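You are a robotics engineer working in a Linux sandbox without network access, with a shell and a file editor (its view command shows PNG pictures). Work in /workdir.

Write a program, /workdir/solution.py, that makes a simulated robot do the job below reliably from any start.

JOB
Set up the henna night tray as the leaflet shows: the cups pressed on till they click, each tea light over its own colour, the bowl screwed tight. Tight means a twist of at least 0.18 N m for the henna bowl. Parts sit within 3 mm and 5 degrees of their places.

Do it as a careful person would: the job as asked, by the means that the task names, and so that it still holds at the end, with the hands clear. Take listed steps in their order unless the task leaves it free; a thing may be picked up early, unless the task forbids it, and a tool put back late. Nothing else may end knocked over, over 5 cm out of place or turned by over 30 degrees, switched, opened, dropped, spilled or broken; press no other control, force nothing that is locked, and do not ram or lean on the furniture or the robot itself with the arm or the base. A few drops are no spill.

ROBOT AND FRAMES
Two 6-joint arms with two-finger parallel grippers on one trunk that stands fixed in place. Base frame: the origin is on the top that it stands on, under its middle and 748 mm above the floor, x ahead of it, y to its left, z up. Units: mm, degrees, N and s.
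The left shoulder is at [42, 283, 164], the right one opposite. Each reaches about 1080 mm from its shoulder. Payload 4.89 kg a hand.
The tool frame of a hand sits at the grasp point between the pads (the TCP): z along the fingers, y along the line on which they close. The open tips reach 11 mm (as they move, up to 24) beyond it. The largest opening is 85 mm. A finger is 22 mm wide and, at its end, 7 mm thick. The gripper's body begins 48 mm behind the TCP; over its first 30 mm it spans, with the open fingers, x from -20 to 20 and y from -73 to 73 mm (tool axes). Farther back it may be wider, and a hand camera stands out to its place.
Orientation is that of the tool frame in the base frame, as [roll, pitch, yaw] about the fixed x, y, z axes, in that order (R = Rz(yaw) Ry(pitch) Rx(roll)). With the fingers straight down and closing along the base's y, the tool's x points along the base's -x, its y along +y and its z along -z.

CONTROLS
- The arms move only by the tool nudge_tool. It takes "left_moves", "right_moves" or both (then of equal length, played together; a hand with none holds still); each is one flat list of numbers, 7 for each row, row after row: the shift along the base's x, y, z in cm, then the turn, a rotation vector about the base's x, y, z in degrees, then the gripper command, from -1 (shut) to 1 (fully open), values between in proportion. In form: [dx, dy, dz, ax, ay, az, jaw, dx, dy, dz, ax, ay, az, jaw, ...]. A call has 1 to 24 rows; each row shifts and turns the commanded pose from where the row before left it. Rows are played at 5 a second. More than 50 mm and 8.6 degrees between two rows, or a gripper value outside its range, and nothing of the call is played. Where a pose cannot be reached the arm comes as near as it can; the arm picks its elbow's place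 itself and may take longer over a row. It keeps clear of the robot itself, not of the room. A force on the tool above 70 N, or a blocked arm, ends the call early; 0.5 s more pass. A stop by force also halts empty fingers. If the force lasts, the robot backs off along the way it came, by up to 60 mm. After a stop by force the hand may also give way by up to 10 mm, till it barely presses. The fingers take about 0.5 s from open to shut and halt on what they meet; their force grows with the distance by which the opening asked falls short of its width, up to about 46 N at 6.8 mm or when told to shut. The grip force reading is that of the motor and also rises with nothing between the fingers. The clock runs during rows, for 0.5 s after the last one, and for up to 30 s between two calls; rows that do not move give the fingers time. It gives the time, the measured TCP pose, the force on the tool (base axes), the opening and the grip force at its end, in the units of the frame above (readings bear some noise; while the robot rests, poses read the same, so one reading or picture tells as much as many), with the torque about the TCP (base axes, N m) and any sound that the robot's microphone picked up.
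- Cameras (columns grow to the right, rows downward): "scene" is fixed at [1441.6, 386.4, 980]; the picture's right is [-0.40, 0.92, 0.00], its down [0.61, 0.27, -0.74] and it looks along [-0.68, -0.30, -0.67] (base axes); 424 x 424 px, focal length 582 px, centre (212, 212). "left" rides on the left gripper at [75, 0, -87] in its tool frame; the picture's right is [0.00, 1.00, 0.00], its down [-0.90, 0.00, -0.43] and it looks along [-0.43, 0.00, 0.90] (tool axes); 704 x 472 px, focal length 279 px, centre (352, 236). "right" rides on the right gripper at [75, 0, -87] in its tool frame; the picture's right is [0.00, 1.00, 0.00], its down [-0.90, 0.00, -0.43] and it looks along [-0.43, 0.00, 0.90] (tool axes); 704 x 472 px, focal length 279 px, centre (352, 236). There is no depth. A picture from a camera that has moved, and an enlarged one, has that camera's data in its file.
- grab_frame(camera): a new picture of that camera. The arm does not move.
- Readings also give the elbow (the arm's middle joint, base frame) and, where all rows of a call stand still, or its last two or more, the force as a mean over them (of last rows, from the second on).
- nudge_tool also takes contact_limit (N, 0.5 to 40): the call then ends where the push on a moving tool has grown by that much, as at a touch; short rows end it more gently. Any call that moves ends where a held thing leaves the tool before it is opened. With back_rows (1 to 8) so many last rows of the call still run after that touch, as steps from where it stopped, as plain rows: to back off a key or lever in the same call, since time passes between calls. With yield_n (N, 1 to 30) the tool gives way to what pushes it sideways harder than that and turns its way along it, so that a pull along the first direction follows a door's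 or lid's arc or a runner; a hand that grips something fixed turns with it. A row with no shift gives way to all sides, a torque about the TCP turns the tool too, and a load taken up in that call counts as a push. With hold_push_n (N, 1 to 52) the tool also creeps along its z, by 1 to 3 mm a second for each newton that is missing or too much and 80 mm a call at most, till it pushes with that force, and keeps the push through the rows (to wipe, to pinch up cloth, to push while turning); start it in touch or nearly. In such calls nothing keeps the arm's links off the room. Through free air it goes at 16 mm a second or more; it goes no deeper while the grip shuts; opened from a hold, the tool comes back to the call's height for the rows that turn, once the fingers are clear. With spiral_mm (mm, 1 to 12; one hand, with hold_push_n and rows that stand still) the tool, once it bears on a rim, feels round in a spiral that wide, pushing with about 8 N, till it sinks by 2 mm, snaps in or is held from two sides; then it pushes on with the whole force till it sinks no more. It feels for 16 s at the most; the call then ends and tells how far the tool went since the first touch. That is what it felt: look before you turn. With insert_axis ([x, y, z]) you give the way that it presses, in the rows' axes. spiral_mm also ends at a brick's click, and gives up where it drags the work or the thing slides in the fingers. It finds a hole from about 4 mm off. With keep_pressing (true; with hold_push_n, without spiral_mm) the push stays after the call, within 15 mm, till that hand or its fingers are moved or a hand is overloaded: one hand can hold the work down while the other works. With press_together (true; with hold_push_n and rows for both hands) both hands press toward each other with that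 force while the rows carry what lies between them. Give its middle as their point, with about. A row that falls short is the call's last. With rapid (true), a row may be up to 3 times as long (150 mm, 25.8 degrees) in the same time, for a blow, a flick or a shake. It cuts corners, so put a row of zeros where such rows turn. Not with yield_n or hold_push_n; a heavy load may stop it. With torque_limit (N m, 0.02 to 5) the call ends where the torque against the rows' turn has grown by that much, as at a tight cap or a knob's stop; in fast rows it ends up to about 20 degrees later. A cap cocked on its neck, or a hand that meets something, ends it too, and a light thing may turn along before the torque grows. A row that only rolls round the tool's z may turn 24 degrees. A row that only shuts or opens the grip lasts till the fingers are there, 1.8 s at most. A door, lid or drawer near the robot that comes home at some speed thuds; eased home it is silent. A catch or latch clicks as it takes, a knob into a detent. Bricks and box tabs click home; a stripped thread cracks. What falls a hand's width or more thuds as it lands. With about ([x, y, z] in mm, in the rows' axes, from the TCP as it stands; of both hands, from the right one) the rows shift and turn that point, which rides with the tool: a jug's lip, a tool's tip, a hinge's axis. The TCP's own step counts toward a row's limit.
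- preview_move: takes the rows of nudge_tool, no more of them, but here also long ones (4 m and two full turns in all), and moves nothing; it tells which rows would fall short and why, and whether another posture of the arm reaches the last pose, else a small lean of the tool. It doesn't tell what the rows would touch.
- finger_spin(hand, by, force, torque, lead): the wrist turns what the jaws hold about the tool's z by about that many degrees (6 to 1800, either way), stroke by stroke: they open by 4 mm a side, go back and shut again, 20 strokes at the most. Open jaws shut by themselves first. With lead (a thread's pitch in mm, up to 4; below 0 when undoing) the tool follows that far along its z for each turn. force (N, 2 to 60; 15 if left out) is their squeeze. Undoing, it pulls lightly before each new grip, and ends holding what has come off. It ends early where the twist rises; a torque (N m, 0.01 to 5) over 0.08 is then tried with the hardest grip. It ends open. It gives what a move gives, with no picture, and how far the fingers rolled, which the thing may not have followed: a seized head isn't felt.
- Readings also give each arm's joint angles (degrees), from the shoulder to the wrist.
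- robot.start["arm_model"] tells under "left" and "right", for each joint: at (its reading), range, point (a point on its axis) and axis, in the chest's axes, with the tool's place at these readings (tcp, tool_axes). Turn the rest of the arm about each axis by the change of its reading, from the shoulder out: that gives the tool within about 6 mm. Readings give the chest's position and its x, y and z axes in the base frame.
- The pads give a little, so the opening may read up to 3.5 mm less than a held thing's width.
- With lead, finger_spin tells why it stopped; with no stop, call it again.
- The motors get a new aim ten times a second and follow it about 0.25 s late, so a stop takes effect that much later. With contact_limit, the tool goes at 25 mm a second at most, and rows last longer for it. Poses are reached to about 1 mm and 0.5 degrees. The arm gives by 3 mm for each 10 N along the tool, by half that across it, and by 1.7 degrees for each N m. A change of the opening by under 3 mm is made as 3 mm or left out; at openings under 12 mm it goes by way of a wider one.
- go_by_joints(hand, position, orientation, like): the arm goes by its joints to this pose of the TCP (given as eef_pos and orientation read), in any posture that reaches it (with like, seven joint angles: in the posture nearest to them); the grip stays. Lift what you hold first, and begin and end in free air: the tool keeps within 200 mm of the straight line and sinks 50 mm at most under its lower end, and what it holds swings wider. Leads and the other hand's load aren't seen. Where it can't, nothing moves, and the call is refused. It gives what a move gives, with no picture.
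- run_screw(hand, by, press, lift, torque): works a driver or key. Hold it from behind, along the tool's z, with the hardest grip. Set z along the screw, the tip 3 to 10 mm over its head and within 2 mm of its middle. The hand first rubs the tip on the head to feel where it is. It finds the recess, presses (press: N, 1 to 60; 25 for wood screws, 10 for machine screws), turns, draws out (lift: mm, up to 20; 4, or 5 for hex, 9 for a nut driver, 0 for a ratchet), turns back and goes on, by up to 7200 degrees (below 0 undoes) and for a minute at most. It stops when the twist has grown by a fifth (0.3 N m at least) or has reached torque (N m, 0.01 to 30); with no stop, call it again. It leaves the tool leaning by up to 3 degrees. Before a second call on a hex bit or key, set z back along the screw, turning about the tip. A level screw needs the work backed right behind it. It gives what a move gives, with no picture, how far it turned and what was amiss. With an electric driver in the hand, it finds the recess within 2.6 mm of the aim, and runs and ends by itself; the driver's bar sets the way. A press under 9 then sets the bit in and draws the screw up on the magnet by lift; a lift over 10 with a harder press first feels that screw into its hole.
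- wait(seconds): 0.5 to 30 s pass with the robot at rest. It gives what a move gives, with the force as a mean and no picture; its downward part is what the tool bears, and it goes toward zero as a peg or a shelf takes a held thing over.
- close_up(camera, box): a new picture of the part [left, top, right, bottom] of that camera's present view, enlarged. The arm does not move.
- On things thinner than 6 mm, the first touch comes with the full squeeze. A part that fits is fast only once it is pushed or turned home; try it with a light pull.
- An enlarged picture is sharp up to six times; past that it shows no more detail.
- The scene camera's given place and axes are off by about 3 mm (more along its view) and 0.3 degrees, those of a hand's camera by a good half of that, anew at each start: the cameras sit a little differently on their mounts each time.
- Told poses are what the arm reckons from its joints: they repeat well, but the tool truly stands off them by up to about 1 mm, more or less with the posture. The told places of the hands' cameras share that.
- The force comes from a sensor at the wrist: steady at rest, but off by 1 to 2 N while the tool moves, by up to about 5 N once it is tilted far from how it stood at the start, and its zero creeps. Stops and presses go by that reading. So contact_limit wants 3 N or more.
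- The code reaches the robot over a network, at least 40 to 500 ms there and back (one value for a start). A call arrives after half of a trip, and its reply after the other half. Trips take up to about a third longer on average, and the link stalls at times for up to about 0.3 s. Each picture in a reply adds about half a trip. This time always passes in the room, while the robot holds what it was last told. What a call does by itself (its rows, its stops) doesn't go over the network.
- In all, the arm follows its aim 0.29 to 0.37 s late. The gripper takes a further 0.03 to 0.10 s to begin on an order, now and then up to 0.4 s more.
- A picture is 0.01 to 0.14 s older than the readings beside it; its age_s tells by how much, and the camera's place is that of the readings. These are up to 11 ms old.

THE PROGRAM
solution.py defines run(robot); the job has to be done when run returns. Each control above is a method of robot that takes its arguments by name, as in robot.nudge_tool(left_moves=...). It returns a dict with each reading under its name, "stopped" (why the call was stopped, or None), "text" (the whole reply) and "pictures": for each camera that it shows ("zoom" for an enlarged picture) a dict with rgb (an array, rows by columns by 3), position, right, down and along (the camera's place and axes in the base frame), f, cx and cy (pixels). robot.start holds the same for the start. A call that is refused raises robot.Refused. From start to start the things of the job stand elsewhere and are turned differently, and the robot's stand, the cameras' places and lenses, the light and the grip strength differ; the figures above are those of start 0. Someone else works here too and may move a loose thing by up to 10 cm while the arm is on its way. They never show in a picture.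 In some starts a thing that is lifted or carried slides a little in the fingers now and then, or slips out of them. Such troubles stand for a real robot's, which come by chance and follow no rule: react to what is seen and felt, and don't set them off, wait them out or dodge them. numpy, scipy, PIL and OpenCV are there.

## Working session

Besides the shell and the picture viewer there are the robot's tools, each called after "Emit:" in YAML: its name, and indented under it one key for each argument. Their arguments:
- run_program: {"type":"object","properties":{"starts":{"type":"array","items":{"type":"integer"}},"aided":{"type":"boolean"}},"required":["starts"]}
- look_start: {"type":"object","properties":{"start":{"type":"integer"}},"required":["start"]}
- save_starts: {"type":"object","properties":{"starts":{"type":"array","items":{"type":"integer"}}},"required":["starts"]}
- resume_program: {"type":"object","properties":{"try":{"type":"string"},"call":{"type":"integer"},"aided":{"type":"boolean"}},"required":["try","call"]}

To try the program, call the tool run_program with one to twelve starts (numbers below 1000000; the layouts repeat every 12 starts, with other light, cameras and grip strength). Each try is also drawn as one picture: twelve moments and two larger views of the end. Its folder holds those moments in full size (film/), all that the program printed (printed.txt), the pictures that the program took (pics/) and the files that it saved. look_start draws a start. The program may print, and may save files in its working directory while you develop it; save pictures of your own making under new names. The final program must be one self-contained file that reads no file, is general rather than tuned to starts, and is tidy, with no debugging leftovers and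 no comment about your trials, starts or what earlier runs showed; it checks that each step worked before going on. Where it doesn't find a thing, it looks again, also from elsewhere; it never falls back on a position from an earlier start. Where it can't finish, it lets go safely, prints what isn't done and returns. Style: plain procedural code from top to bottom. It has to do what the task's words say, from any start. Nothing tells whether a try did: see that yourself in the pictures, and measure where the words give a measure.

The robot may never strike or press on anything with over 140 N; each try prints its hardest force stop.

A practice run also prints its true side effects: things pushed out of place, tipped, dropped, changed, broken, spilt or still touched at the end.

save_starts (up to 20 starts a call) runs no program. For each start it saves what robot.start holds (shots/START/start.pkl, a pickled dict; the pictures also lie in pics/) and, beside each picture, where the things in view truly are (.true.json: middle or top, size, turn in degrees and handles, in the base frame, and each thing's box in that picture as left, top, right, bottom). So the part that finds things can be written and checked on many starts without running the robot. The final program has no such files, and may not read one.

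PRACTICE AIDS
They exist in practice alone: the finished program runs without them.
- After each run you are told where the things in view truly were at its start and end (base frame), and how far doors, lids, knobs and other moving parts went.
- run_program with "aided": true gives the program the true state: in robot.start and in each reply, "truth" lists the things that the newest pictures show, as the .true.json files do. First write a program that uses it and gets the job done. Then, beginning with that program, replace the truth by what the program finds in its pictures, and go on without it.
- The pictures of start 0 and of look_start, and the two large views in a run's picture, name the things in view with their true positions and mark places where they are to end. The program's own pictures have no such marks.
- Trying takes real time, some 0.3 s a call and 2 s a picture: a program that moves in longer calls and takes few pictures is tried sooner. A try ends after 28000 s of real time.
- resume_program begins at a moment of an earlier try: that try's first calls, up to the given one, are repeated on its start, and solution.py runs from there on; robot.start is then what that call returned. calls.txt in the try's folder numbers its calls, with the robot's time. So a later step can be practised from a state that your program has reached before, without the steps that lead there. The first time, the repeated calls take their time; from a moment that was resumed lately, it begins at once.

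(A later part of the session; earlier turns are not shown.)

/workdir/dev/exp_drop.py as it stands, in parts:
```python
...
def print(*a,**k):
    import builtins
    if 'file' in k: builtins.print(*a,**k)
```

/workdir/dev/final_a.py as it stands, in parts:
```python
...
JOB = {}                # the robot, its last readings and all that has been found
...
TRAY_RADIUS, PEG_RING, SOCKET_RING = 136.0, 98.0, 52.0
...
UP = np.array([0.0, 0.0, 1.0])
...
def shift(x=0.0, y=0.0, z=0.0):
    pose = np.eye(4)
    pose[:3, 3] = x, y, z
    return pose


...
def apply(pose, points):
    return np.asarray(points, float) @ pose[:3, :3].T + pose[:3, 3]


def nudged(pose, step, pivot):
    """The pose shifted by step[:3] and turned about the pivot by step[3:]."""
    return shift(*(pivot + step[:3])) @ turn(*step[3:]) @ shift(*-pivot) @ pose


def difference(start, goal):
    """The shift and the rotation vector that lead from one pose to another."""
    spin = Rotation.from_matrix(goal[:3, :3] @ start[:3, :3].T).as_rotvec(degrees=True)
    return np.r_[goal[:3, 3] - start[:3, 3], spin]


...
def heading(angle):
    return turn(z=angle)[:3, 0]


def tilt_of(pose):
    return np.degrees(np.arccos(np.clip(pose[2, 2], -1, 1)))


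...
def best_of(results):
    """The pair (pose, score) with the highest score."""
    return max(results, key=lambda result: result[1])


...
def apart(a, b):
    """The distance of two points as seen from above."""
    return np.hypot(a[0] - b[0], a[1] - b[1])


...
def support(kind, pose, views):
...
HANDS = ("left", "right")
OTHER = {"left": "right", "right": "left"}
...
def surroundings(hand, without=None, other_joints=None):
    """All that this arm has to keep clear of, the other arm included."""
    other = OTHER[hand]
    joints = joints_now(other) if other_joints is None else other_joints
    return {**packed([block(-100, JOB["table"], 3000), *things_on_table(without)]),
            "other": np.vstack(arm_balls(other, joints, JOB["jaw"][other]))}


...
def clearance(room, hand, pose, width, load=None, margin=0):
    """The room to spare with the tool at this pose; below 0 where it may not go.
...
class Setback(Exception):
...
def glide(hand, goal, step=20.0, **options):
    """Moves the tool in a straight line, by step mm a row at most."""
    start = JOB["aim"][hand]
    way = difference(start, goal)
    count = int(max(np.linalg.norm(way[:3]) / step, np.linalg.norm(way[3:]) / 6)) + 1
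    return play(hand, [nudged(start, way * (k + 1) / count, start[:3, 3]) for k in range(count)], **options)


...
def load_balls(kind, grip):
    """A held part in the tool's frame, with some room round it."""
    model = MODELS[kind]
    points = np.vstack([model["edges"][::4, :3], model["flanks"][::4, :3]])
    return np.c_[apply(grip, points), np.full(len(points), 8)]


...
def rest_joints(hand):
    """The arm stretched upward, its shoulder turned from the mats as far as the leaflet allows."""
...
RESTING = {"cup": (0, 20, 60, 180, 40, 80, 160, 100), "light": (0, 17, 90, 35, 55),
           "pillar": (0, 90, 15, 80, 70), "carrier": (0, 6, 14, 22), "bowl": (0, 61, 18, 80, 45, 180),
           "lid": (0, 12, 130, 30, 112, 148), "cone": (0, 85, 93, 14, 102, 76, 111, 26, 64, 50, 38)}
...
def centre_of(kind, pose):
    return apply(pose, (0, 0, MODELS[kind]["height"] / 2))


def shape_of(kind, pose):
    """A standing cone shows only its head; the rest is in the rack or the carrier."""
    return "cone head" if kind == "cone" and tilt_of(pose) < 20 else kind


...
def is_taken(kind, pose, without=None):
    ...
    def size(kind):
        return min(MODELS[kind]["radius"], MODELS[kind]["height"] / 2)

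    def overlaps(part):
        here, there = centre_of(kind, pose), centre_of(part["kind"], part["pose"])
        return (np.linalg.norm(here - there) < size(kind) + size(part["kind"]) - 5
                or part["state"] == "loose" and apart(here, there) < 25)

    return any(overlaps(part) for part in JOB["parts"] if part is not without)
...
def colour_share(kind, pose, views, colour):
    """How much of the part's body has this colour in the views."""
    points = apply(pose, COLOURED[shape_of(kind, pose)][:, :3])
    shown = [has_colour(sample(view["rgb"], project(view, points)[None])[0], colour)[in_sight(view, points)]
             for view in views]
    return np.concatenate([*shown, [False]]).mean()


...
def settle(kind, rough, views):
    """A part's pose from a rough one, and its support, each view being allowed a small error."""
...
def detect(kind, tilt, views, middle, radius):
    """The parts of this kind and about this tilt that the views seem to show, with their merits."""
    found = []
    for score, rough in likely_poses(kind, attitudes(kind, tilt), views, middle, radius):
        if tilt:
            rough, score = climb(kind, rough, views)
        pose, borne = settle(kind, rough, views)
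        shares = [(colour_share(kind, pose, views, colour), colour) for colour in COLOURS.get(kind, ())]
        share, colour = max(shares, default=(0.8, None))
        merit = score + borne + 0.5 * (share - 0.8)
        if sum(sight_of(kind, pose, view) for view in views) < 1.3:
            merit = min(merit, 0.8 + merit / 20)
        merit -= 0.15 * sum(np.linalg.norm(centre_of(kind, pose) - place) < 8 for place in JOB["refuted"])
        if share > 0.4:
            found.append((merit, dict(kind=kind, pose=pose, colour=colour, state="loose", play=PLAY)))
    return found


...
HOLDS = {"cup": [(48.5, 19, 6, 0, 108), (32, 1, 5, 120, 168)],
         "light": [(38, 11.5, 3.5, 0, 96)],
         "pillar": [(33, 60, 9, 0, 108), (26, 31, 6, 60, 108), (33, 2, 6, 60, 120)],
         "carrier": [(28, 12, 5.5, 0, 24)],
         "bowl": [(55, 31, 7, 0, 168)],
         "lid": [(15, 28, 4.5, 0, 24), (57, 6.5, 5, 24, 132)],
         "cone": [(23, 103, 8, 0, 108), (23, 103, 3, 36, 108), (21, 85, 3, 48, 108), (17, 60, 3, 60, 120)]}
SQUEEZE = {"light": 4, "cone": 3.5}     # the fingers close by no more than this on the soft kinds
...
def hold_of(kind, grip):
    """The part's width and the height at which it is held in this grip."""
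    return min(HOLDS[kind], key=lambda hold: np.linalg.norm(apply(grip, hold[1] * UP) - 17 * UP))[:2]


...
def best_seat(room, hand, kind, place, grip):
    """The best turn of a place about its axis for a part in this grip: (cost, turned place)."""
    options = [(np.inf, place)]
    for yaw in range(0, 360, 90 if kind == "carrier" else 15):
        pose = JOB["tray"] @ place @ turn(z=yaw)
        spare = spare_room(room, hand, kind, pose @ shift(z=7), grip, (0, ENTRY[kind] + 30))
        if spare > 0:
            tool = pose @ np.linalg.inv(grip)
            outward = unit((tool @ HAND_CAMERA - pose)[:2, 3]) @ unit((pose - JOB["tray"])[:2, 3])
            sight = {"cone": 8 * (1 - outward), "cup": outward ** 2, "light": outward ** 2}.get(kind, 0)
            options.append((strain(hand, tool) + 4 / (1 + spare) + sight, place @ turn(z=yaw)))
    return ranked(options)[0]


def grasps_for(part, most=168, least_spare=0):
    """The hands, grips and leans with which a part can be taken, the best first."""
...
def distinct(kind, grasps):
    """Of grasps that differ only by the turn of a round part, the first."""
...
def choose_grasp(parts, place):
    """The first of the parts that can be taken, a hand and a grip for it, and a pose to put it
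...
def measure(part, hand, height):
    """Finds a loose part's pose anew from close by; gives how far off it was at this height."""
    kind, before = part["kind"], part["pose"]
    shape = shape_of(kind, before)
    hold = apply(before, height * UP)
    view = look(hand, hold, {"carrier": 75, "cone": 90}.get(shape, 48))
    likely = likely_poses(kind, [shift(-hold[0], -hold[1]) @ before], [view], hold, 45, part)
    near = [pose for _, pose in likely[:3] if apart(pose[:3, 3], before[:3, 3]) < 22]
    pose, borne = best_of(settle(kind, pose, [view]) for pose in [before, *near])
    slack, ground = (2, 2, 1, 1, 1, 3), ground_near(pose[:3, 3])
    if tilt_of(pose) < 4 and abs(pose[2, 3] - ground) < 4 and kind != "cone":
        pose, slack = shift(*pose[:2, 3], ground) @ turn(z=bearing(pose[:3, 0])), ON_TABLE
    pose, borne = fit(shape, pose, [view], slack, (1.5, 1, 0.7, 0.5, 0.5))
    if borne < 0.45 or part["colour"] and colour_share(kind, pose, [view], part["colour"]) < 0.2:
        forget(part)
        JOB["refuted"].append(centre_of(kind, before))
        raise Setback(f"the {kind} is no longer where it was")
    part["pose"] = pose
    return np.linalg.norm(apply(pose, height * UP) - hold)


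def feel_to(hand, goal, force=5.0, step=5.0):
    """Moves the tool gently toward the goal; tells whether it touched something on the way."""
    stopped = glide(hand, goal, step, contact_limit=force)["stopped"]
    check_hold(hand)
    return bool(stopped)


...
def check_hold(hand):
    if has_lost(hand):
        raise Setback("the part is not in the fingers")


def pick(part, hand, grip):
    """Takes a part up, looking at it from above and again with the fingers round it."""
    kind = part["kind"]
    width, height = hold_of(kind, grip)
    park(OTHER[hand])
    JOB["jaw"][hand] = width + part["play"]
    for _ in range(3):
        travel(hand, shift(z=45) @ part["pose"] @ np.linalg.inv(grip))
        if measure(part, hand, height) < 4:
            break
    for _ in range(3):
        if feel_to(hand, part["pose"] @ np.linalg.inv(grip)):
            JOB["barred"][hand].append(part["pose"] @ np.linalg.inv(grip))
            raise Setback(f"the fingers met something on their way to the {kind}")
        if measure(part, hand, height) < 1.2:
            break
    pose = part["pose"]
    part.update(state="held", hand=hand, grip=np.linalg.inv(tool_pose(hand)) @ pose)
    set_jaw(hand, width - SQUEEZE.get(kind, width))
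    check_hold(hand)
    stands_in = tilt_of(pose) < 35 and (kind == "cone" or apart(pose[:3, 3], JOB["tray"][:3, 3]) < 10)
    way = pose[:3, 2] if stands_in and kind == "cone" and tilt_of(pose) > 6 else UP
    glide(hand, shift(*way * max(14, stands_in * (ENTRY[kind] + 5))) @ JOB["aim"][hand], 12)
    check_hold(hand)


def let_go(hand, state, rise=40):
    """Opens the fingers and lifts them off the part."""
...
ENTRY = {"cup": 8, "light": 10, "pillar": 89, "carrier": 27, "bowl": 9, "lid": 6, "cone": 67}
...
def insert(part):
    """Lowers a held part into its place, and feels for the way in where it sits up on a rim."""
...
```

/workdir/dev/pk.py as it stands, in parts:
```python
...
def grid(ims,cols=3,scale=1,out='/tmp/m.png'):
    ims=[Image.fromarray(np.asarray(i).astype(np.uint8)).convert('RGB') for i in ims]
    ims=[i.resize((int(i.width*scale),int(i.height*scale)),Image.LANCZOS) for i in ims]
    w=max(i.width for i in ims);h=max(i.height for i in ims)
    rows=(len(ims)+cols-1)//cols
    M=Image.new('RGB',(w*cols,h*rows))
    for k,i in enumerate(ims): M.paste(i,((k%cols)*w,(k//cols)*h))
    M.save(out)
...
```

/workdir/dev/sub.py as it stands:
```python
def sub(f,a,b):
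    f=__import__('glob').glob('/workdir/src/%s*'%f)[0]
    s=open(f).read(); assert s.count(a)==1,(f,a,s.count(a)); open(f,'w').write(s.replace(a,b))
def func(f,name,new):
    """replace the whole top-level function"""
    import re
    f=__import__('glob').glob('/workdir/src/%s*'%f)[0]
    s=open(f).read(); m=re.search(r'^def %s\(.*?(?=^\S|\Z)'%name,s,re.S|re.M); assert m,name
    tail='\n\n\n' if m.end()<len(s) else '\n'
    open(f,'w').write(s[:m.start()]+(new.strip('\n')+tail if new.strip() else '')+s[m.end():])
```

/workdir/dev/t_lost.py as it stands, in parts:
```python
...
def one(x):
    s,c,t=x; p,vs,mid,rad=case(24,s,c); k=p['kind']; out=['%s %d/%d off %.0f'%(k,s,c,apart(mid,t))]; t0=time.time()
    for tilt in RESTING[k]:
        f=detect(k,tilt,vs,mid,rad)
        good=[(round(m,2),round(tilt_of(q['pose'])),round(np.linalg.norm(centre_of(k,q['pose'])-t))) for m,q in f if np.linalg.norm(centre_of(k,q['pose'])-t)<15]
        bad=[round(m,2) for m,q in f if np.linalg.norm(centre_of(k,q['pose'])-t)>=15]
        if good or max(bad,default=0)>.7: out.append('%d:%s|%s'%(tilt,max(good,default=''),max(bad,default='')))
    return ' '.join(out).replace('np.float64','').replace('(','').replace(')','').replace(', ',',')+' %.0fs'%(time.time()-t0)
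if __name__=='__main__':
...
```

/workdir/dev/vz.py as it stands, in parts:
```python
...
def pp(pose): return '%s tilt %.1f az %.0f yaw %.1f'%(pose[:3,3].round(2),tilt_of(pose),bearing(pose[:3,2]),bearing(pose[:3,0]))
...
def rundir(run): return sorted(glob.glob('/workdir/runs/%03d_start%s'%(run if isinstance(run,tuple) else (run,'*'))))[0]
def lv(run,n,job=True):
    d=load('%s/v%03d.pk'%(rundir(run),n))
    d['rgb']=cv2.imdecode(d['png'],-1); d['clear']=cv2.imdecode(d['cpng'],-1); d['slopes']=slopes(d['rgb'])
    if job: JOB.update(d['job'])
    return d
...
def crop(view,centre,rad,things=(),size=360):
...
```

```bash
cd /workdir && cat > dev/c26.py <<'E'
from cases import *
C=[(0,328,'cone',(392,114,9)),(4,389,'cone',(315,64,52)),(5,250,'bowl',(485,156,18)),(5,348,'cone',(470,118,13)),(6,276,'light',(456,153,8)),(6,403,'bowl',(428,401,26)),(6,425,'lid',(503,23,14)),(8,349,'cone',(335,71,5)),(8,389,'cone',(510,-21,0)),(11,236,'light',(350,-161,26)),(14,418,'cone',(295,-10,4)),(21,417,'cone',None)]
def first_views(run,s,c):
    for l in open(rundir((run,str(s)))+'/log.txt'):
        m=re.match(r'\[(\d+) v(\d+)',l)
        if m and int(m[1])>=c:
            if 'TRUTH' in l: T=eval(l.split('TRUTH')[1])
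            if '= overlook' in l:
                vs=[int(x) for x in re.findall(r'v(\d+)',l.split('->')[1])]; a=re.search(r'\(\[(.*?)\], (\d+)',l)
                V=[lv((run,str(s)),n) for n in vs]; JOB['barred']={h:[] for h in HANDS}
                return V,np.array(eval(a[1])),int(a[2]),T
if __name__=='__main__':
    ims=[]
    for s,c,k,t in C:
        V,mid,rad,T=first_views(26,s,c)
        if t is None: print(T); t=min((x[0] for x in T),key=lambda x:apart(np.array(x),mid))
        ims.append(crop(V[0],np.array(t,float),95,size=300))
    grid(ims,4)
E
cat dev/pk.py | head -20; ./py dev/c26.py
```

```text
import sys,pickle,numpy as np
from PIL import Image
def grid(ims,cols=3,scale=1,out='/tmp/m.png'):
    ims=[Image.fromarray(np.asarray(i).astype(np.uint8)).convert('RGB') for i in ims]
    ims=[i.resize((int(i.width*scale),int(i.height*scale)),Image.LANCZOS) for i in ims]
    w=max(i.width for i in ims);h=max(i.height for i in ims)
    rows=(len(ims)+cols-1)//cols
    M=Image.new('RGB',(w*cols,h*rows))
    for k,i in enumerate(ims): M.paste(i,((k%cols)*w,(k//cols)*h))
    M.save(out)
def load(f): return pickle.load(open(f,'rb'))
if __name__=='__main__':
    grid([load(f)['rgb'] for f in sys.argv[3:]],int(sys.argv[1]),float(sys.argv[2]))
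[([418.0, 57.0, 63.0], 2), ([348.0, 63.0, 58.0], 24), ([538.0, 309.0, 66.0], 0), ([573.0, 344.0, 66.0], 0)]
```

View /tmp/m.png

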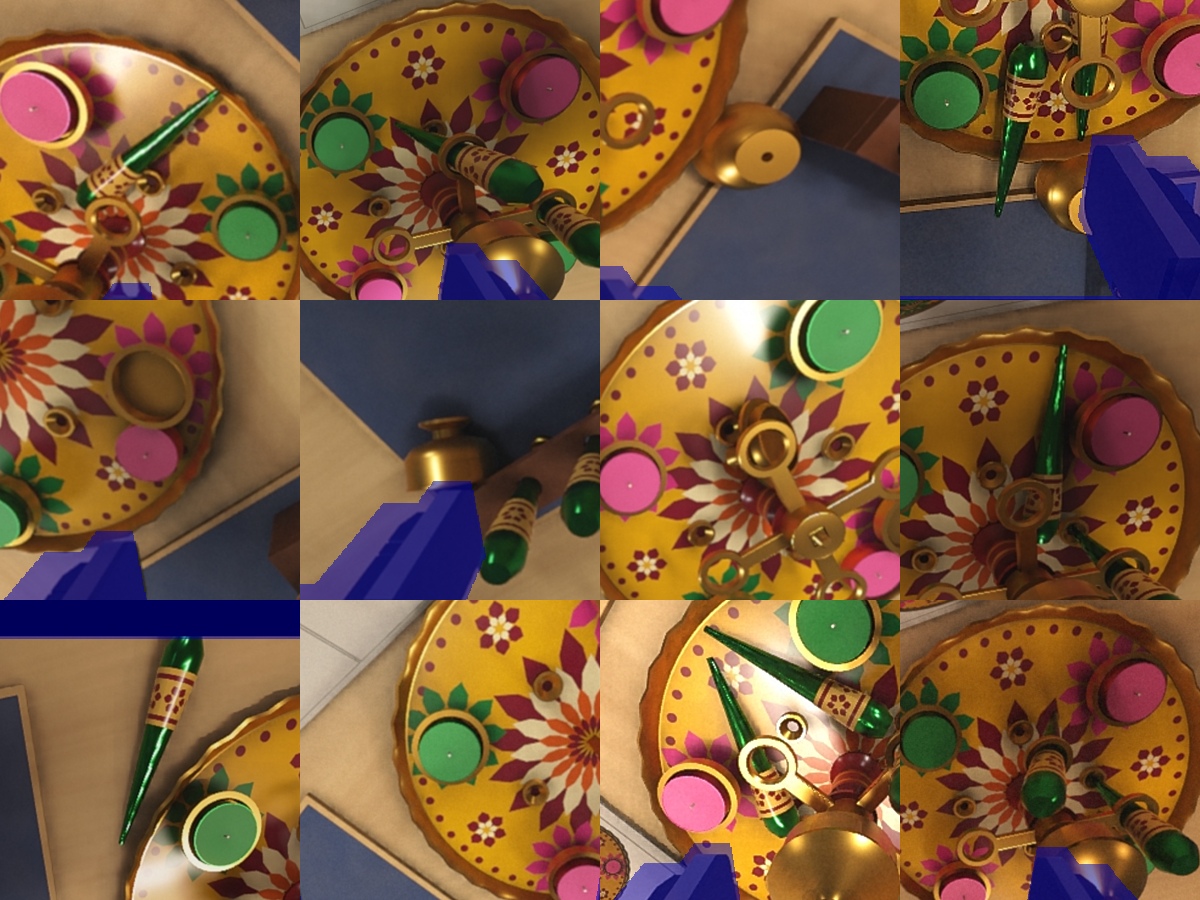

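```bash
cd /workdir && cat src/62_room.py src/64_move.py; sed -n '/^def overlook/,/^def [a-z_]*(/p' src/70_survey.py | head -60
```

```text
# ---------------------------------------------------------------- keeping clear
# The robot is taken as balls, rows [centre, radius]. The things are taken as blocks
# (pose, half length, half width, rounding, half height): boxes with round upright edges.

def balls(start, end, radius):
    """A rod made of overlapping balls."""
    count = int(np.linalg.norm(np.subtract(end, start)) / radius * 1.3) + 2
    return np.c_[np.linspace(start, end, count), np.full(count, radius)]


def posed_balls(pose, rods):
    return np.c_[apply(pose, rods[:, :3]), rods[:, 3]]


def gap(some, others):
    return (cdist(some[:, :3], others[:, :3]) - some[:, 3:] - others[:, 3]).min()


def block(low, high, rounding, half_length=0.0, half_width=0.0, pose=np.eye(4)):
    return pose @ shift(z=(low + high) / 2), half_length, half_width, rounding, (high - low) / 2


COLUMN = balls(SHOULDER * (1, 1, 0), SHOULDER, 64)
LINKS = [np.vstack([balls((0, 0, 0), (0, 156, 0), 61), balls((0, 138, 0), (0, 138, 400), 50),
                    balls((0, 138, 80), (0, 138, 105), 51)]),
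         np.vstack([balls((0, 20, 0), (0, 150, 0), 60), balls((0, 7, 0), (0, 7, 392), 42)]),
         np.vstack([balls((0, -15, 0), (0, 134, 0), 42), balls((-15, 134, 0), (100, 134, 0), 42)])]
MAST = np.vstack([balls((0, 0, 0), (0, 0, 30), 56), balls((15, 0, 65), (-85, 0, 65), 38),
                  balls((-20, 0, 90), (-180, 0, 800), 24)])
BLOCKS = {
    "cup": [block(0, 24, 24.5)],
    "light": [block(0, 16, 19)],
    "pillar": [block(0, 62, 17)],
    "carrier": [block(0, 5, 14.5, SOCKET_RING, 0), block(0, 5, 14.5, 0, SOCKET_RING), block(0, 18, 14)],
    "bowl": [block(0, 11, 16), block(11, 40, 28.5)],
    "lid": [block(0, 12, 28.5), block(12, 20, 20), block(20, 38, 8)],
    "cone": [block(0, 120, 12)],
    "tray": [block(-FLOOR, 0, TRAY_RADIUS), block(0, ROD_TOP, 6)]
            + [block(0, 11, 0, 4, 26, turn(z=22.5 * k) @ shift(132)) for k in range(16)]
            + [block(0, 8, 4, pose=peg_place(k)) for k in range(4)]
            + [block(0, 8, 10, pose=turn(z=90 * k) @ shift(SOCKET_RING)) for k in range(4)],
}


@functools.lru_cache(maxsize=None)
def gripper_balls(width):
    """The hand with its camera and its plug box, and the fingers, in the tool's frame."""
    half, tip = width / 2, tip_reach(width)
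    finger = np.vstack([balls((-7, half + 3.5, tip - 4), (7, half + 3.5, tip - 4), 4),
                        balls((-5, half + 6, tip - 12), (5, half + 6, tip - 12), 6.5),
                        balls((0, half + 9, tip - 22), (0, half + 9, tip - 32), 11),
                        balls((0, half + 13, tip - 46), (0, half + 15, tip - 58), 17)])
    palm = np.vstack([balls((0, 0, -88), (0, 0, -HAND_LENGTH), 40),
                      balls((0, -32 - 0.4 * half, -63), (0, 32 + 0.4 * half, -63), 24),
                      balls((80, 0, -98), (50, 0, -115), 30),
                      balls((-42, 0, -108), (-42, 0, -140), 26)])
    return palm, np.vstack([finger, finger * (1, -1, 1, 1)])


def arm_balls(hand, joints, width):
    """The column, upper arm, forearm, wrist, hand and fingers of an arm."""
    frames = link_frames(hand, joints)
    links = [COLUMN, *LINKS, *gripper_balls(round(width))]
    return [posed_balls(*link) for link in zip([MIRROR[hand], *frames, frames[3]], links)]


def packed(blocks):
    return {"frames": np.linalg.inv([piece[0] for piece in blocks])[:, :3],
            "sizes": np.array([piece[1:] for piece in blocks]).T[..., None]}


def things_on_table(without=None):
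    """The arms' plates, the fixtures, the tray and the parts, as blocks; less a part or "leaflet"."""
    plates = [block(0, 8, 0, 110, 110, shift(*apply(MIRROR[hand], SHOULDER)[:2], JOB["table"]))
              for hand in HANDS]
    fixtures = [piece for name, piece in JOB["fixtures"].items()
                if without != "leaflet" or name not in ("sheet", "foot")]
    things = [("tray", JOB["tray"])] + [(part["kind"], part["pose"]) for part in JOB["parts"]
                                        if part is not without and part["state"] != "held"]
    pieces = [(pose @ piece[0], *piece[1:]) for kind, pose in things for piece in BLOCKS[kind]]
    return plates + fixtures + pieces


def surroundings(hand, without=None, other_joints=None):
    """All that this arm has to keep clear of, the other arm included."""
    other = OTHER[hand]
    joints = joints_now(other) if other_joints is None else other_joints
    return {**packed([block(-100, JOB["table"], 3000), *things_on_table(without)]),
            "other": np.vstack(arm_balls(other, joints, JOB["jaw"][other]))}


def block_gaps(room, rods):
    """For each block, the gap to the nearest ball; a centre inside counts by its depth from the side."""
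    x, y, z = np.abs(room["frames"] @ np.c_[rods[:, :3], np.ones(len(rods))].T).swapaxes(0, 1)
    half_length, half_width, rounding, half_height = room["sizes"]
    x, y, z = x - half_length, y - half_width, z - half_height
    aside = np.where((x > 0) & (y > 0), np.hypot(x, y), np.maximum(x, y)) - rounding
    return (np.where(z > 0, np.hypot(np.maximum(aside, 0), z), aside) - rods[:, 3]).min(axis=1)


def block_gap(room, rods):
    return block_gaps(room, rods).min()


def clearance(room, hand, pose, width, load=None, margin=0):
    """The room to spare with the tool at this pose; below 0 where it may not go.

    The margin is the further distance that the hand is to keep from the things.
    """
    joints = joints_for(hand, pose)
    if joints is None:
        return -100.0
    column, upper, fore, wrist, palm, fingers = arm_balls(hand, joints, width)
    if load is not None:
        fingers = np.vstack([fingers, posed_balls(pose, load)])
    trunk, arm = np.vstack([column, upper]), np.vstack([fore, wrist, palm])
    whole = np.vstack([upper, arm, fingers])
    return min(gap(wrist, trunk) - 38, gap(palm, trunk) - 34, gap(fingers, trunk) - 22,
               gap(palm, fore) - 10, gap(whole, room["other"]) - 54, gap(whole, MAST) - 8,
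               block_gap(room, upper), block_gap(room, arm) - 6 - margin,
               block_gap(room, fingers) - 1 - margin,
               *(np.linalg.norm(difference(pose, barred)) - 20 for barred in JOB["barred"][hand]))


# ---------------------------------------------------------------- moving

class Setback(Exception):
    """A step went otherwise than planned."""


def command(control, **arguments):
    try:
        reply = getattr(JOB["robot"], control)(**arguments)
    except JOB["robot"].Refused as refusal:
        raise Setback(f"{control} was refused: {refusal}") from refusal
    if "left_eef_pos" in reply:
        JOB["reading"] = reply
    return reply


def reading(hand, name):
    return np.array(JOB["reading"][f"{hand}_{name}"], float)


def tool_pose(hand):
    pose = shift(*reading(hand, "eef_pos"))
    pose[:3, :3] = Rotation.from_euler("xyz", reading(hand, "orientation"), degrees=True).as_matrix()
    return pose


def joints_now(hand):
    return np.delete(reading(hand, "joint angles"), 2)


def held_by(hand):
    return next((p for p in JOB["parts"] if p["state"] == "held" and p["hand"] == hand), None)


def rows_for(hand, poses):
    jaw = JOB["jaw"][hand] / 42.5 - 1
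    steps = [difference(a, b) / (10, 10, 10, 1, 1, 1) for a, b in zip([JOB["aim"][hand], *poses], poses)]
    return {f"{hand}_moves": [float(number) for step in steps for number in (*step, jaw)]}


def play(hand, poses, **options):
    """Leads the tool through the poses, a row each, and keeps track of the commanded pose."""
    for first in range(0, len(poses), 24):
        batch = poses[first:first + 24]
        reply = command("nudge_tool", **rows_for(hand, batch), **options)
        miss = difference(batch[-1], tool_pose(hand))
        if not reply["stopped"] and np.linalg.norm(reading(hand, "contact_force")) > 4:
            JOB["aim"][hand] = batch[-1]
        elif reply["stopped"] or np.abs(miss).max() > 2.5:
            JOB["aim"][hand] = tool_pose(hand)
        else:
            JOB["aim"][hand] = nudged(batch[-1], 0.3 * miss, batch[-1][:3, 3])
        if reply["stopped"] or np.abs(miss).max() > 8:
            break
    return reply


def glide(hand, goal, step=20.0, **options):
    """Moves the tool in a straight line, by step mm a row at most."""
    start = JOB["aim"][hand]
    way = difference(start, goal)
    count = int(max(np.linalg.norm(way[:3]) / step, np.linalg.norm(way[3:]) / 6)) + 1
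    return play(hand, [nudged(start, way * (k + 1) / count, start[:3, 3]) for k in range(count)], **options)


def set_jaw(hand, width):
    JOB["jaw"][hand] = float(np.clip(width, 0, 85))
    return play(hand, [JOB["aim"][hand]])


def leg(hand, start, goal, straight):
    """Closely spaced poses to the goal, led by the joints or with the TCP on a straight line."""
    first, last = joints_for(hand, start, 4), joints_for(hand, goal)
    if first is None or last is None:
        return None
    shares = np.linspace(0, 1, 9)
    for _ in range(2):
        poses = [link_frames(hand, first + share * (last - first))[3] for share in shares]
        if straight:
            poses = [placed(start[:3, 3] + share * (goal - start)[:3, 3], pose)
                     for share, pose in zip(shares, poses)]
        if len(shares) == 9:
            steps = np.array([difference(a, b) for a, b in zip(poses, poses[1:])]).reshape(-1, 2, 3)
            shares = np.linspace(0, 1, int(8 * (np.linalg.norm(steps, axis=2) / (15, 3.8)).max()) + 2)
    return poses[1:]


def load_balls(kind, grip):
    """A held part in the tool's frame, with some room round it."""
    model = MODELS[kind]
    points = np.vstack([model["edges"][::4, :3], model["flanks"][::4, :3]])
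    return np.c_[apply(grip, points), np.full(len(points), 8)]


def lifted(hand, pose, height):
    """The pose at this height, drawn toward the shoulder as far as it takes to stay in reach."""
    inward = unit((apply(MIRROR[hand], SHOULDER) - pose[:3, 3]) * (1, 1, 0))
    poses = [shift(*pull * inward) @ shift(z=height - pose[2, 3]) @ pose for pull in range(0, 120, 8)]
    return next((pose for pose in poses if joints_for(hand, pose) is not None), poses[0])


def level_routes(hand, start, goal, lowest):
    """Ways that go up, across and down, as (corners, whether straight), the lowest first."""
    if np.linalg.norm((goal - start)[:3, 3]) < 40:
        yield [], True
    for height in np.arange(np.clip(max(start[2, 3], goal[2, 3]), lowest, 260), 600, 15):
        corners = [lifted(hand, pose, max(height, pose[2, 3])) for pose in (start, goal)]
        yield from ((corners, straight) for straight in (True, False))


def detours(hand, start, goal):
    """Ways by random corners, which stray farther and farther."""
    random = np.random.default_rng(0)
    joints, change = joints_for(hand, start, 4), joints_for(hand, goal) - joints_for(hand, start, 4)
    for scope in np.linspace(0.2, 1, 200):
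        first, last = (shift(*random.normal(0, 15 * scope, 2), random.uniform(0, 200 * scope))
                       @ pose @ shift(z=-random.uniform(0, 60 * scope))
                       if pose[2, 3] < 400 else pose for pose in (start, goal))
        shares = 0.5 + random.uniform(-0.6, 0.6, 3).repeat((1, 4, 1))
        middle = link_frames(hand, joints + shares * change + random.normal(0, 12 * scope, 6))[3]
        yield [first, shift(z=random.uniform(0, 150 * scope)) @ middle, last], False


def find_path(room, hand, start, goal, width, load=None):
    """The legs of a clear way from start to goal, with a wide margin if it can be had, or None."""
    def is_clear(pose, margin, enough):
        least = min(spare - 1 + max(0, np.linalg.norm((pose - end)[:3, 3]) - 60) / 25
                    for end, spare in ends)
        margin = min(margin, *(apart(pose[:3, 3], end[:3, 3]) / 2 for end, _ in ends))
        return clearance(room, hand, pose, width, load, margin) >= min(enough, least)

    ends = [(end, max(clearance(room, hand, end, width, load), -15)) for end in (start, goal)]
    if ends[1][1] < -3 or joints_for(hand, start, 4) is None:
        return None
    level = list(level_routes(hand, start, goal, JOB["table"] + (130 if load is None else 0)))
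    for *demands, routes in ((16, 6, level), (8, 6, level), (8, 6, detours(hand, start, goal)),
                             (0, 6, level), (4, 2, level), (4, 2, detours(hand, start, goal))):
        for corners, straight in routes:
            legs, stops = [], [start, *corners, goal]
            for a, b in zip(stops, stops[1:]):
                if np.abs(difference(a, b)).max() > 0.01:
                    legs.append(leg(hand, a, b, straight or a is start or b is goal))
                    if legs[-1] is None or not all(is_clear(pose, *demands) for pose in legs[-1]):
                        break
            else:
                return legs
    return None


def travel(hand, goal):
    """Takes the tool, with what it holds, to the goal by a clear way."""
    part = held_by(hand)
    load = load_balls(part["kind"], part["grip"]) if part else None
    width = max(float(reading(hand, "width")), JOB["jaw"][hand])
    legs = find_path(surroundings(hand), hand, JOB["aim"][hand], goal, width, load)
    if legs is None:
        JOB["barred"][hand].append(goal)
        raise Setback(f"no clear way for the {hand} hand")
    poses = [JOB["aim"][hand]]
    for points in legs:
        for pose, following in zip(points, points[1:]):
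            step = np.linalg.norm(difference(poses[-1], following).reshape(2, 3), axis=1)
            if step[0] > (32 if part else 48) or step[1] > 8.3:
                poses.append(pose)
        poses += [points[-1]] * 2
    reply = play(hand, poses[1:] or [goal])
    if reply["stopped"] or np.abs(difference(goal, tool_pose(hand))).max() > 4:
        if not reply["stopped"]:
            nearest = np.argmin([np.linalg.norm(difference(pose, tool_pose(hand))) for pose in poses])
            JOB["barred"][hand] += poses[nearest + 1:][:1]
        raise Setback(f"the {hand} hand did not arrive ({reply['stopped'] or 'out of reach'})")


def rest_joints(hand):
    """The arm stretched upward, its shoulder turned from the mats as far as the leaflet allows."""
    room, now = surroundings(hand), joints_now(hand)[0]
    best, home = (-np.inf, now), packed(leaflet_blocks(JOB.get("leaflet home", JOB["leaflet"])).values())
    for step in (-5, 5):
        for pan in np.arange(now, 100 if step > 0 else -145, step):
            upper = arm_balls(hand, (pan, -10, 30, 20, 90, 0), 0)[1]
            if block_gap(room, upper) < 8 and pan != now:
                break
            shoulder = apply(link_frames(hand, (pan, 0, 0, 0, 0, 0))[0], (0, 150, 0))
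            away = min([380] + [apart(shoulder, mat[0][:3, 3]) for mat in JOB["mats"]])
            spare = min(block_gap(room, upper), block_gap(home, upper), 20)
            best = max(best, (away + 2 * spare - 0.2 * abs(pan - 20), pan))
    return np.array([best[1], -10, 30, 20, 90, 0])


def park(hand):
    rest = link_frames(hand, rest_joints(hand))[3]
    if np.linalg.norm((rest - JOB["aim"][hand])[:3, 3]) > 30:
        travel(hand, rest)


def raise_hand(hand, swing):
    """Lifts the hand over all on the table by the forearm alone, and turns it about its axis."""
    pan, lift, bend, _, _, roll = joints_now(hand)
    bend = np.clip(60 - lift, 25, bend)
    glide(hand, link_frames(hand, (pan, lift, bend, lift + bend, 90, roll + swing))[3], 40)
def overlook(middle, radius, height=240):
    """Views of a round patch: two from a hand's camera at different places, and the scene's."""
    options, views, eyes = list(viewpoints(middle, 0.85 * radius, height)), [], []

    def merit(option):
        hand, pose, share = option
        spread = min([140] + [apart((pose @ HAND_CAMERA)[:3, 3], eye) for eye in eyes])
        effort = np.abs(joints_for(hand, pose) - joints_now(hand)) @ (1, 1, 1, 0, 0, 0.3)
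        return share + spread / 300 - effort / 1500

    while options and len(views) < 2:
        hand, pose, _ = options.pop(int(np.argmax([merit(option) for option in options])))
        park(OTHER[hand])
        JOB["jaw"][hand] = 85.0
        travel(hand, pose)
        views.append(look(hand, middle, radius))
        eyes.append(views[-1]["eye"][:3, 3])
    drawings = apply(JOB["leaflet"], leaflet_edges(25)[:, :3])
    return [screened(view, [drawings]) for view in views + [look("scene", middle, radius)]]
```

```bash
cd /workdir && cat > dev/t26.py <<'E'
from c26 import *
import time
from multiprocessing import Pool
C[-1]=(21,417,'cone',(348,63,58))
def one(x):
    s,c,k,t=x; t=np.array(t,float); vs,mid,rad,T=first_views(26,s,c); out=['%s %d/%d'%(k,s,c)]; t0=time.time(); best=(0,None)
    for tilt in RESTING[k]:
        f=detect(k,tilt,vs,mid,rad)
        g=[(m,q) for m,q in f if np.linalg.norm(centre_of(k,q['pose'])-t)<15]
        good=[(round(m,2),round(tilt_of(q['pose'])),round(np.linalg.norm(centre_of(k,q['pose'])-t))) for m,q in g]
        best=max([best]+[(m-np.linalg.norm(centre_of(k,q['pose'])-t)/50,q) for m,q in g],key=lambda x:x[0])
        bad=[round(m,2) for m,q in f if np.linalg.norm(centre_of(k,q['pose'])-t)>=15]
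        if good or max(bad,default=0)>.75: out.append('%d:%s|%s'%(tilt,max(good,default=''),max(bad,default='')))
    pickle.dump(best[1],open('/tmp/c26_%d_%d.pk'%(s,c),'wb'))
    return ' '.join(out).replace('np.float64','').replace('(','').replace(')','').replace(', ',',')+' %.0fs'%(time.time()-t0)
if __name__=='__main__':
    for r in Pool(2).map(one,[C[int(i)] for i in sys.argv[1:]] or C,1): print(r)
E
./py dev/t26.py
```

```text
cone 0/328 85:0.83,91,2|0.46 93:0.81,97,2|0.48 102:0.76,98,3|0.56 76:0.68,78,5|0.46 111:0.64,102,9|0.48 64:0.49,66,14|0.73 50:|0.84 94s
cone 4/389 0:0.89,4,15|0.7 14:1.22,17,5|0.89 26:1.07,28,4|0.57 50:0.47,50,12|0.54 38:1.04,28,4|0.63 99s
bowl 5/250 180:1.05,164,1|0.57 18s
cone 5/348 85:|1.06 93:|1.25 14:|0.91 102:|1.22 76:|1.18 111:|1.01 110s
light 6/276 0:1.49,0,1|0.52 17:1.5,1,1|0.76 90:0.91,102,12|0.51 35:0.97,25,5|0.62 55:0.85,56,9|0.38 10s
bowl 6/403 61:0.9,63,1|0.59 18:0.5,18,11|0.46 45:0.51,45,8|0.77 19s
lid 6/425 0:0.55,0,11|0.58 12:0.62,22,11|0.71 130:0.69,129,2|0.68 148:0.6,152,9|0.53 25s
cone 8/349 85:0.84,85,0| 93:0.82,84,0| 76:0.7,81,3|0.35 38:|0.83 120s
cone 8/389 85:1.25,85,1|0.65 93:1.21,84,1|0.66 14:|1.03 102:0.57,100,11|0.69 76:0.79,76,7|0.44 106s
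light 11/236 17:1.37,2,1|1.06 35:|1.05 55:|0.76 17s
cone 14/418 85:0.73,85,1|0.33 93:0.73,86,1|0.41 14:|0.78 76:0.45,74,4| 26:|0.85 38:|0.87 111s
cone 21/417 0:|0.84 14:1.12,19,6|0.97 26:1.02,24,1|0.77 116s
```

```bash
cd /workdir && ./lg 26 4 394 430 330 | grep -v '^\[[^]]*\]  [lr] ' | grep -v 'back_off\|TRUTH\|overlook' | cut -c1-330 | head -12; echo; ./lg 26 21 420 440 230 | grep -v '^\[[^]]*\]  [lr] ' | grep -v 'back_off\|TRUTH\|overlook' | head -8
```

```text
[394 v107] = take_stock ((((v105,v106,v107),[318.5,65.25,12.25],170))) -> () borne 0.74 
[394 v107] = choose_grasp ((cone,<cone green loose [516.2,310.3,0.9] t0.4/52 y-0.0>,<cone green loose [548.9,345.4,0.6] t1.5/32 y-0.0>),[0.0,52.0,0.0] t0.0/0 y90.0) -> (<cone green loose [302.9,56.9,-7.0] t17.4/26 y-4.4>,right,[-0.0,-0.0,118.7] t180.0/90 y-60.0,None)  
[394 v107] > pick (cone,right,[-0.0,-0.0,118.7] t180.0/90 y-60.0)
[397 v108] !! measure Setback(the cone is no longer where it was) 
[398 v108] > seek (cone)
[403 v111] = take_stock ((((v109,v110,v111),[319.11,64.7,12.25],170))) -> ([318.7,63.57,50.96],[206.15,224.48,40.44],[203.4,225.1,35.83],[328.63,64.43,52.35],[330.61,70.24,53.91],[330.9,69.99,55.98],[311.5,69.49,53.57],[312.28,69.63,55.17]) borne 0.91 
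[408 v114] = take_stock ((((v112,v113,v114),[318.7,63.57,12.25],90))) -> () borne 0.93 
[408 v114] = choose_grasp ((cone,<cone green loose [516.2,310.3,0.9] t0.4/52 y-0.0>,<cone green loose [548.9,345.4,0.6] t1.5/32 y-0.0>),[0.0,52.0,0.0] t0.0/0 y90.0) -> (<cone green loose [301.6,63.5,-6.2] t17.5/14 y60.1>,right,[-0.0,-0.0,118.7] t180.0/90 y-120.0,None)  
[408 v114] > pick (cone,right,[-0.0,-0.0,118.7] t180.0/90 y-120.0)
[410 v115] !! measure Setback(the cone is no longer where it was) 
[411 v115] > seek (cone)
[416 v118] = take_stock ((((v116,v117,v118),[319.17,67.86,12.25],170))) -> () borne 0.92 

[422 v130] = take_stock ((((v128,v129,v130),[344.93,59.8,17.67],170))) -> () borne 0.73 
[422 v130] = choose_grasp ((cone,<cone green loose [539.2,307.6,5.7] t1.0/137 y0.0>,<cone green loose [579.6,352.4,6.4] t5.2/-125 y-0.1>),[0.0,52.0,0.0] t0.0/0 y90.0) -> (<cone green loose [351.5,76.7,1.0] t18.5/-114 y-120.7>,left
[422 v130] > pick (cone,left,[-0.0,-0.0,118.7] t180.0/90 y-75.0)
[424 v131] = measure (cone,left,103) -> 1.19 borne 0.67 
[426 v132] = measure (cone,left,103) -> 2.03 borne 0.47 
[428 v133] = measure (cone,left,103) -> 1.40 borne 0.50 
[430 v134] !! measure Setback(the cone is no longer where it was) 
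[431 v134] > seek (cone)
```

```bash
cd /workdir && cp -r src dev/src_a && cat > /tmp/e1.py <<'E'
from sub import *
sub('72','kind == "cone" and tilt_of(pose) < 20','kind == "cone" and tilt_of(pose) < 32')
sub('72','''        return (np.linalg.norm(here - there) < size(kind) + size(part["kind"]) - 5
                or part["state"] == "loose" and apart(here, there) < 25)
''','''        nesting = 12 if part["state"] == "set" and part["kind"] != kind else 5
        return (np.linalg.norm(here - there) < size(kind) + size(part["kind"]) - nesting
                or part["state"] == "loose" and apart(here, there) < 25)
''')
sub('80','''"light": [(38, 11.5, 3.5, 0, 96)],''','''"light": [(38, 11.5, 3.5, 0, 96), (38, 14, 3, 0, 0)],''')
sub('80','''"bowl": [(55, 31, 7, 0, 168)],''','''"bowl": [(55, 31, 7, 0, 168), (32, 1, 6, 72, 168)],''')
sub('80','''(21, 85, 3, 48, 108), (17, 60, 3, 60, 120)]}''','''(21, 85, 3, 48, 108), (17, 60, 3, 60, 120),
                  (13, 42, 2, 84, 132), (11, 30, 1.5, 84, 132)]}''')
sub('80','grip, (0, ENTRY[kind] + 30))','grip, (0, ENTRY[kind] / 3, ENTRY[kind] + 30))')
E
./py /tmp/e1.py; sed -i "s/f=detect(k,tilt,vs,mid,rad)/f=[x for x in detect(k,tilt,vs,mid,rad) if not is_taken(k,x[1]['pose'])]/; s/>.75/>.68/" dev/t26.py; sed -i "s/(470,118,13)/(466,112,13)/" dev/c26.py; grep -A3 "c348\|^\[35[0-9].*TRUTH" runs/026_start5/log.txt | grep TRUTH | head -1; ./py dev/t26.py 0 1 7 9 10 11
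```

```text
[353 v110 953s r2370] TRUTH [([473.0, 92.0, 12.0], 95), ([334.0, 89.0, 57.0], 2), ([411.0, 103.0, 4.0], 85), ([625.0, 309.0, 60.0], 0)]
cone 0/328 85:0.83,91,2|0.46 93:0.81,97,2|0.48 102:0.76,98,3|0.56 76:0.68,78,5|0.46 111:0.64,102,9|0.48 26:|0.85 64:0.49,66,14|0.73 50:|0.84 38:|0.71 102s
cone 4/389 0:0.89,4,15|0.7 14:1.22,17,5|0.89 26:1.25,28,5|0.7 50:0.47,50,12|0.54 38:1.19,29,5|0.63 106s
cone 8/349 85:0.84,85,0| 93:0.82,84,0| 76:0.7,81,3|0.35 38:|0.83 100s
light 11/236 0:1.19,0,4|0.61 17:1.41,3,1|0.66 90:0.71,96,10|0.62 35:1.21,2,3| 55:0.99,35,3|0.62 14s
cone 14/418 85:0.73,85,1|0.33 93:0.73,86,1|0.41 14:|0.99 76:0.45,74,4| 26:|0.85 50:|0.7 38:|0.87 98s
cone 21/417 0:|0.84 14:1.2,25,1|0.97 26:1.23,25,1|0.96 38:|0.73 102s
```

```bash
cd /workdir && cat > /tmp/e2.py <<'E'
from sub import *
sub('72','''        merit = score + borne + 0.5 * (share - 0.8)
''','''        merit = score + borne + 0.5 * (share - 0.8)
        if kind == "cone" and abs(tilt_of(pose) - 90) < 15:
            merit += 0.25                                       # little else looks like a lying cone
''')
sub('80','''    pose, borne = best_of(settle(kind, pose, [view]) for pose in [before, *near])
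''','''    if tilt_of(before) > 6:
        near += [nudged(before, np.r_[0, 0, rise, 5 * heading(angle)], hold)
                 for rise in (-3, 0, 3) for angle in range(0, 360, 60)]
    pose, borne = best_of(settle(kind, pose, [view]) for pose in [before, *near])
''')
sub('80','''    glide(hand, shift(*way * max(14, stands_in * (ENTRY[kind] + 5))) @ JOB["aim"][hand], 12)
    check_hold(hand)
''','''    glide(hand, shift(*way * max(14, stands_in * (ENTRY[kind] + 5))) @ JOB["aim"][hand], 12)
    check_hold(hand)
    if not stands_in and apart(centre_of(kind, pose), JOB["tray"][:3, 3]) < TRAY_RADIUS:
        draw_out(part)
''')
sub('80','''def pick(part, hand, grip):''','''def draw_out(part):
    """Draws a part that has just been lifted from under whatever is above it."""
    def room_along(way):
        steps = [way / 2] + [way + rise * UP for rise in range(0, 61, 15)]
        spares = [clearance(room, hand, shift(*step) @ start, JOB["jaw"][hand], load) for step in steps]
        return np.minimum(spares, 2).sum() - np.linalg.norm(way) / 30

    hand = part["hand"]
    room, start, load = surroundings(hand), JOB["aim"][hand], load_balls(part["kind"], part["grip"])
    ways = [reach * heading(angle) + rise * UP for reach in (0, 25, 50, 75) for rise in (0, 12, 24)
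            for angle in range(0, 360, 15 if reach else 360)]
    feel_to(hand, shift(*max(ways, key=room_along)) @ start)


def pick(part, hand, grip):''')
E
./py /tmp/e2.py; cat > dev/p26.py <<'E'
from c26 import *
import vz,time
from multiprocessing import Pool
C[-1]=(21,417,'cone',(348,63,58))
vz.make_room=lambda p:False
def one(x):
    s,c,k,t=x; vs,mid,rad,T=first_views(26,s,c); p=pickle.load(open('/tmp/c26_%d_%d.pk'%(s,c),'rb'))
    if p is None: return ''
    JOB['parts'].append(p); n=[q['step'] for q in JOB['parts'] if q['state']=='set']; place=[pl for i,(kk,_,pl) in enumerate(steps()) if kk==k and i not in n][0]; t0=time.time()
    try:
        _,h,g,i=choose_grasp([p],place); tool=p['pose']@np.linalg.inv(g)
        r='%s hold %s play %s tool tilt %.0f interim %s'%(h,hold_of(k,g),p['play'],180-tilt_of(tool),None if i is None else pp(i))
        p.update(state='held',hand=h,grip=g); JOB['aim'][h]=shift(z=14)@tool
        JOB['reading']=dict(JOB['reading']); JOB['reading'][OTHER[h]+'_joint angles']=np.insert(rest_joints(OTHER[h]),2,0)
        o=[]; vz.feel_to=lambda hand,goal:o.append(difference(JOB['aim'][h],goal)[:3].round()); draw_out(p); r+=' out %s'%o[0]
    except Setback as e: r=str(e)+' grasps %d'%len(list(distinct(k,grasps_for(p))))
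    return '%s %d/%d %s %.0fs'%(k,s,c,r,time.time()-t0)
if __name__=='__main__':
    for r in Pool(2).map(one,[C[int(i)] for i in sys.argv[1:]] or C,1): print(r)
E
./py dev/p26.py; cat > /tmp/t.py <<'E'
from vz import *
import vz
for s,n in((4,108),(4,115),(21,131),(21,132),(21,134)):
    v=lv((26,str(s)),n); vz.look=lambda *a:v
    p=max((p for p in JOB['parts'] if p['kind']=='cone'),key=lambda p:tilt_of(p['pose']))
    try: d=measure(p,v['camera'],103); print(s,n,round(d,1),centre_of('cone',p['pose']),pp(p['pose']),support('cone head',p['pose'],[v]))
    except Setback as e: print(s,n,e)
E
./py /tmp/t.py
```

```text
cone 0/328 right hold (11, 30) play 18 tool tilt 19 interim [489.18 166.11   3.19] tilt 85.0 az 0 yaw -72.0 out [-6. 24. 24.] 5s
cone 4/389 left hold (23, 103) play 18 tool tilt 28 interim None out [13. 48.  0.] 1s
bowl 5/250 right hold (32, 1) play 18 tool tilt 68 interim [575.79 112.31  13.61] tilt 61.0 az 90 yaw 40.0 out [ 48. -13.  12.] 3s

light 6/276 right hold (38, 14) play 18 tool tilt 1 interim None out [25.  0.  0.] 1s
bowl 6/403 the bowl cannot be taken where it lies grasps 0 3s
lid 6/425 the lid cannot be taken where it lies grasps 0 2s
cone 8/349 the cone cannot be taken where it lies grasps 0 12s
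cone 8/389 right hold (23, 103) play 18 tool tilt 49 interim None out [ 0.  0. 24.] 1s
light 11/236 left hold (38, 14) play 18 tool tilt 3 interim None out [ 0.  0. 12.] 1s
cone 14/418 right hold (11, 30) play 18 tool tilt 11 interim [278.69 143.59   2.21] tilt 85.0 az 180 yaw 180.0 out [-12.  22.  24.] 4s
cone 21/417 left hold (23, 103) play 18 tool tilt 25 interim None out [-25.  43.   0.] 1s
4 108 the cone is no longer where it was
4 115 the cone is no longer where it was
21 131 1.1 [347.62  62.08  58.56] [360.15  83.04   3.75] tilt 24.0 az -121 yaw -119.8 0.9117647058823529
21 132 1.8 [347.91  62.64  57.37] [359.9   84.49   2.79] tilt 24.5 az -119 yaw -119.9 0.7085714285714285
21 134 1.7 [347.59  63.19  56.59] [358.82  84.92   1.8 ] tilt 24.1 az -117 yaw -120.1 0.7142857142857143
```

```bash
cd /workdir && cat > /tmp/t.py <<'E'
from vz import *
import vz
ims=[]
for s,n in((4,108),(4,115)):
    v=lv((26,str(s)),n)
    p=max((p for p in JOB['parts'] if p['kind']=='cone'),key=lambda p:tilt_of(p['pose']))
    ims.append(crop(v,apply(p['pose'],90*UP),60,[('cone head',p['pose'])],400))
    q,b=settle('cone',p['pose'],[v]); print(pp(q),b,colour_share('cone',q,[v],'green'))
grid(ims,2)
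E
./py /tmp/t.py
```

```text
[292.16  52.8   -3.81] tilt 24.4 az 25 yaw -5.5 0.3684210526315789 0.9411764705882353
[300.26  51.89  -4.34] tilt 20.9 az 29 yaw 61.3 0.30857142857142855 0.9411764705882353
```

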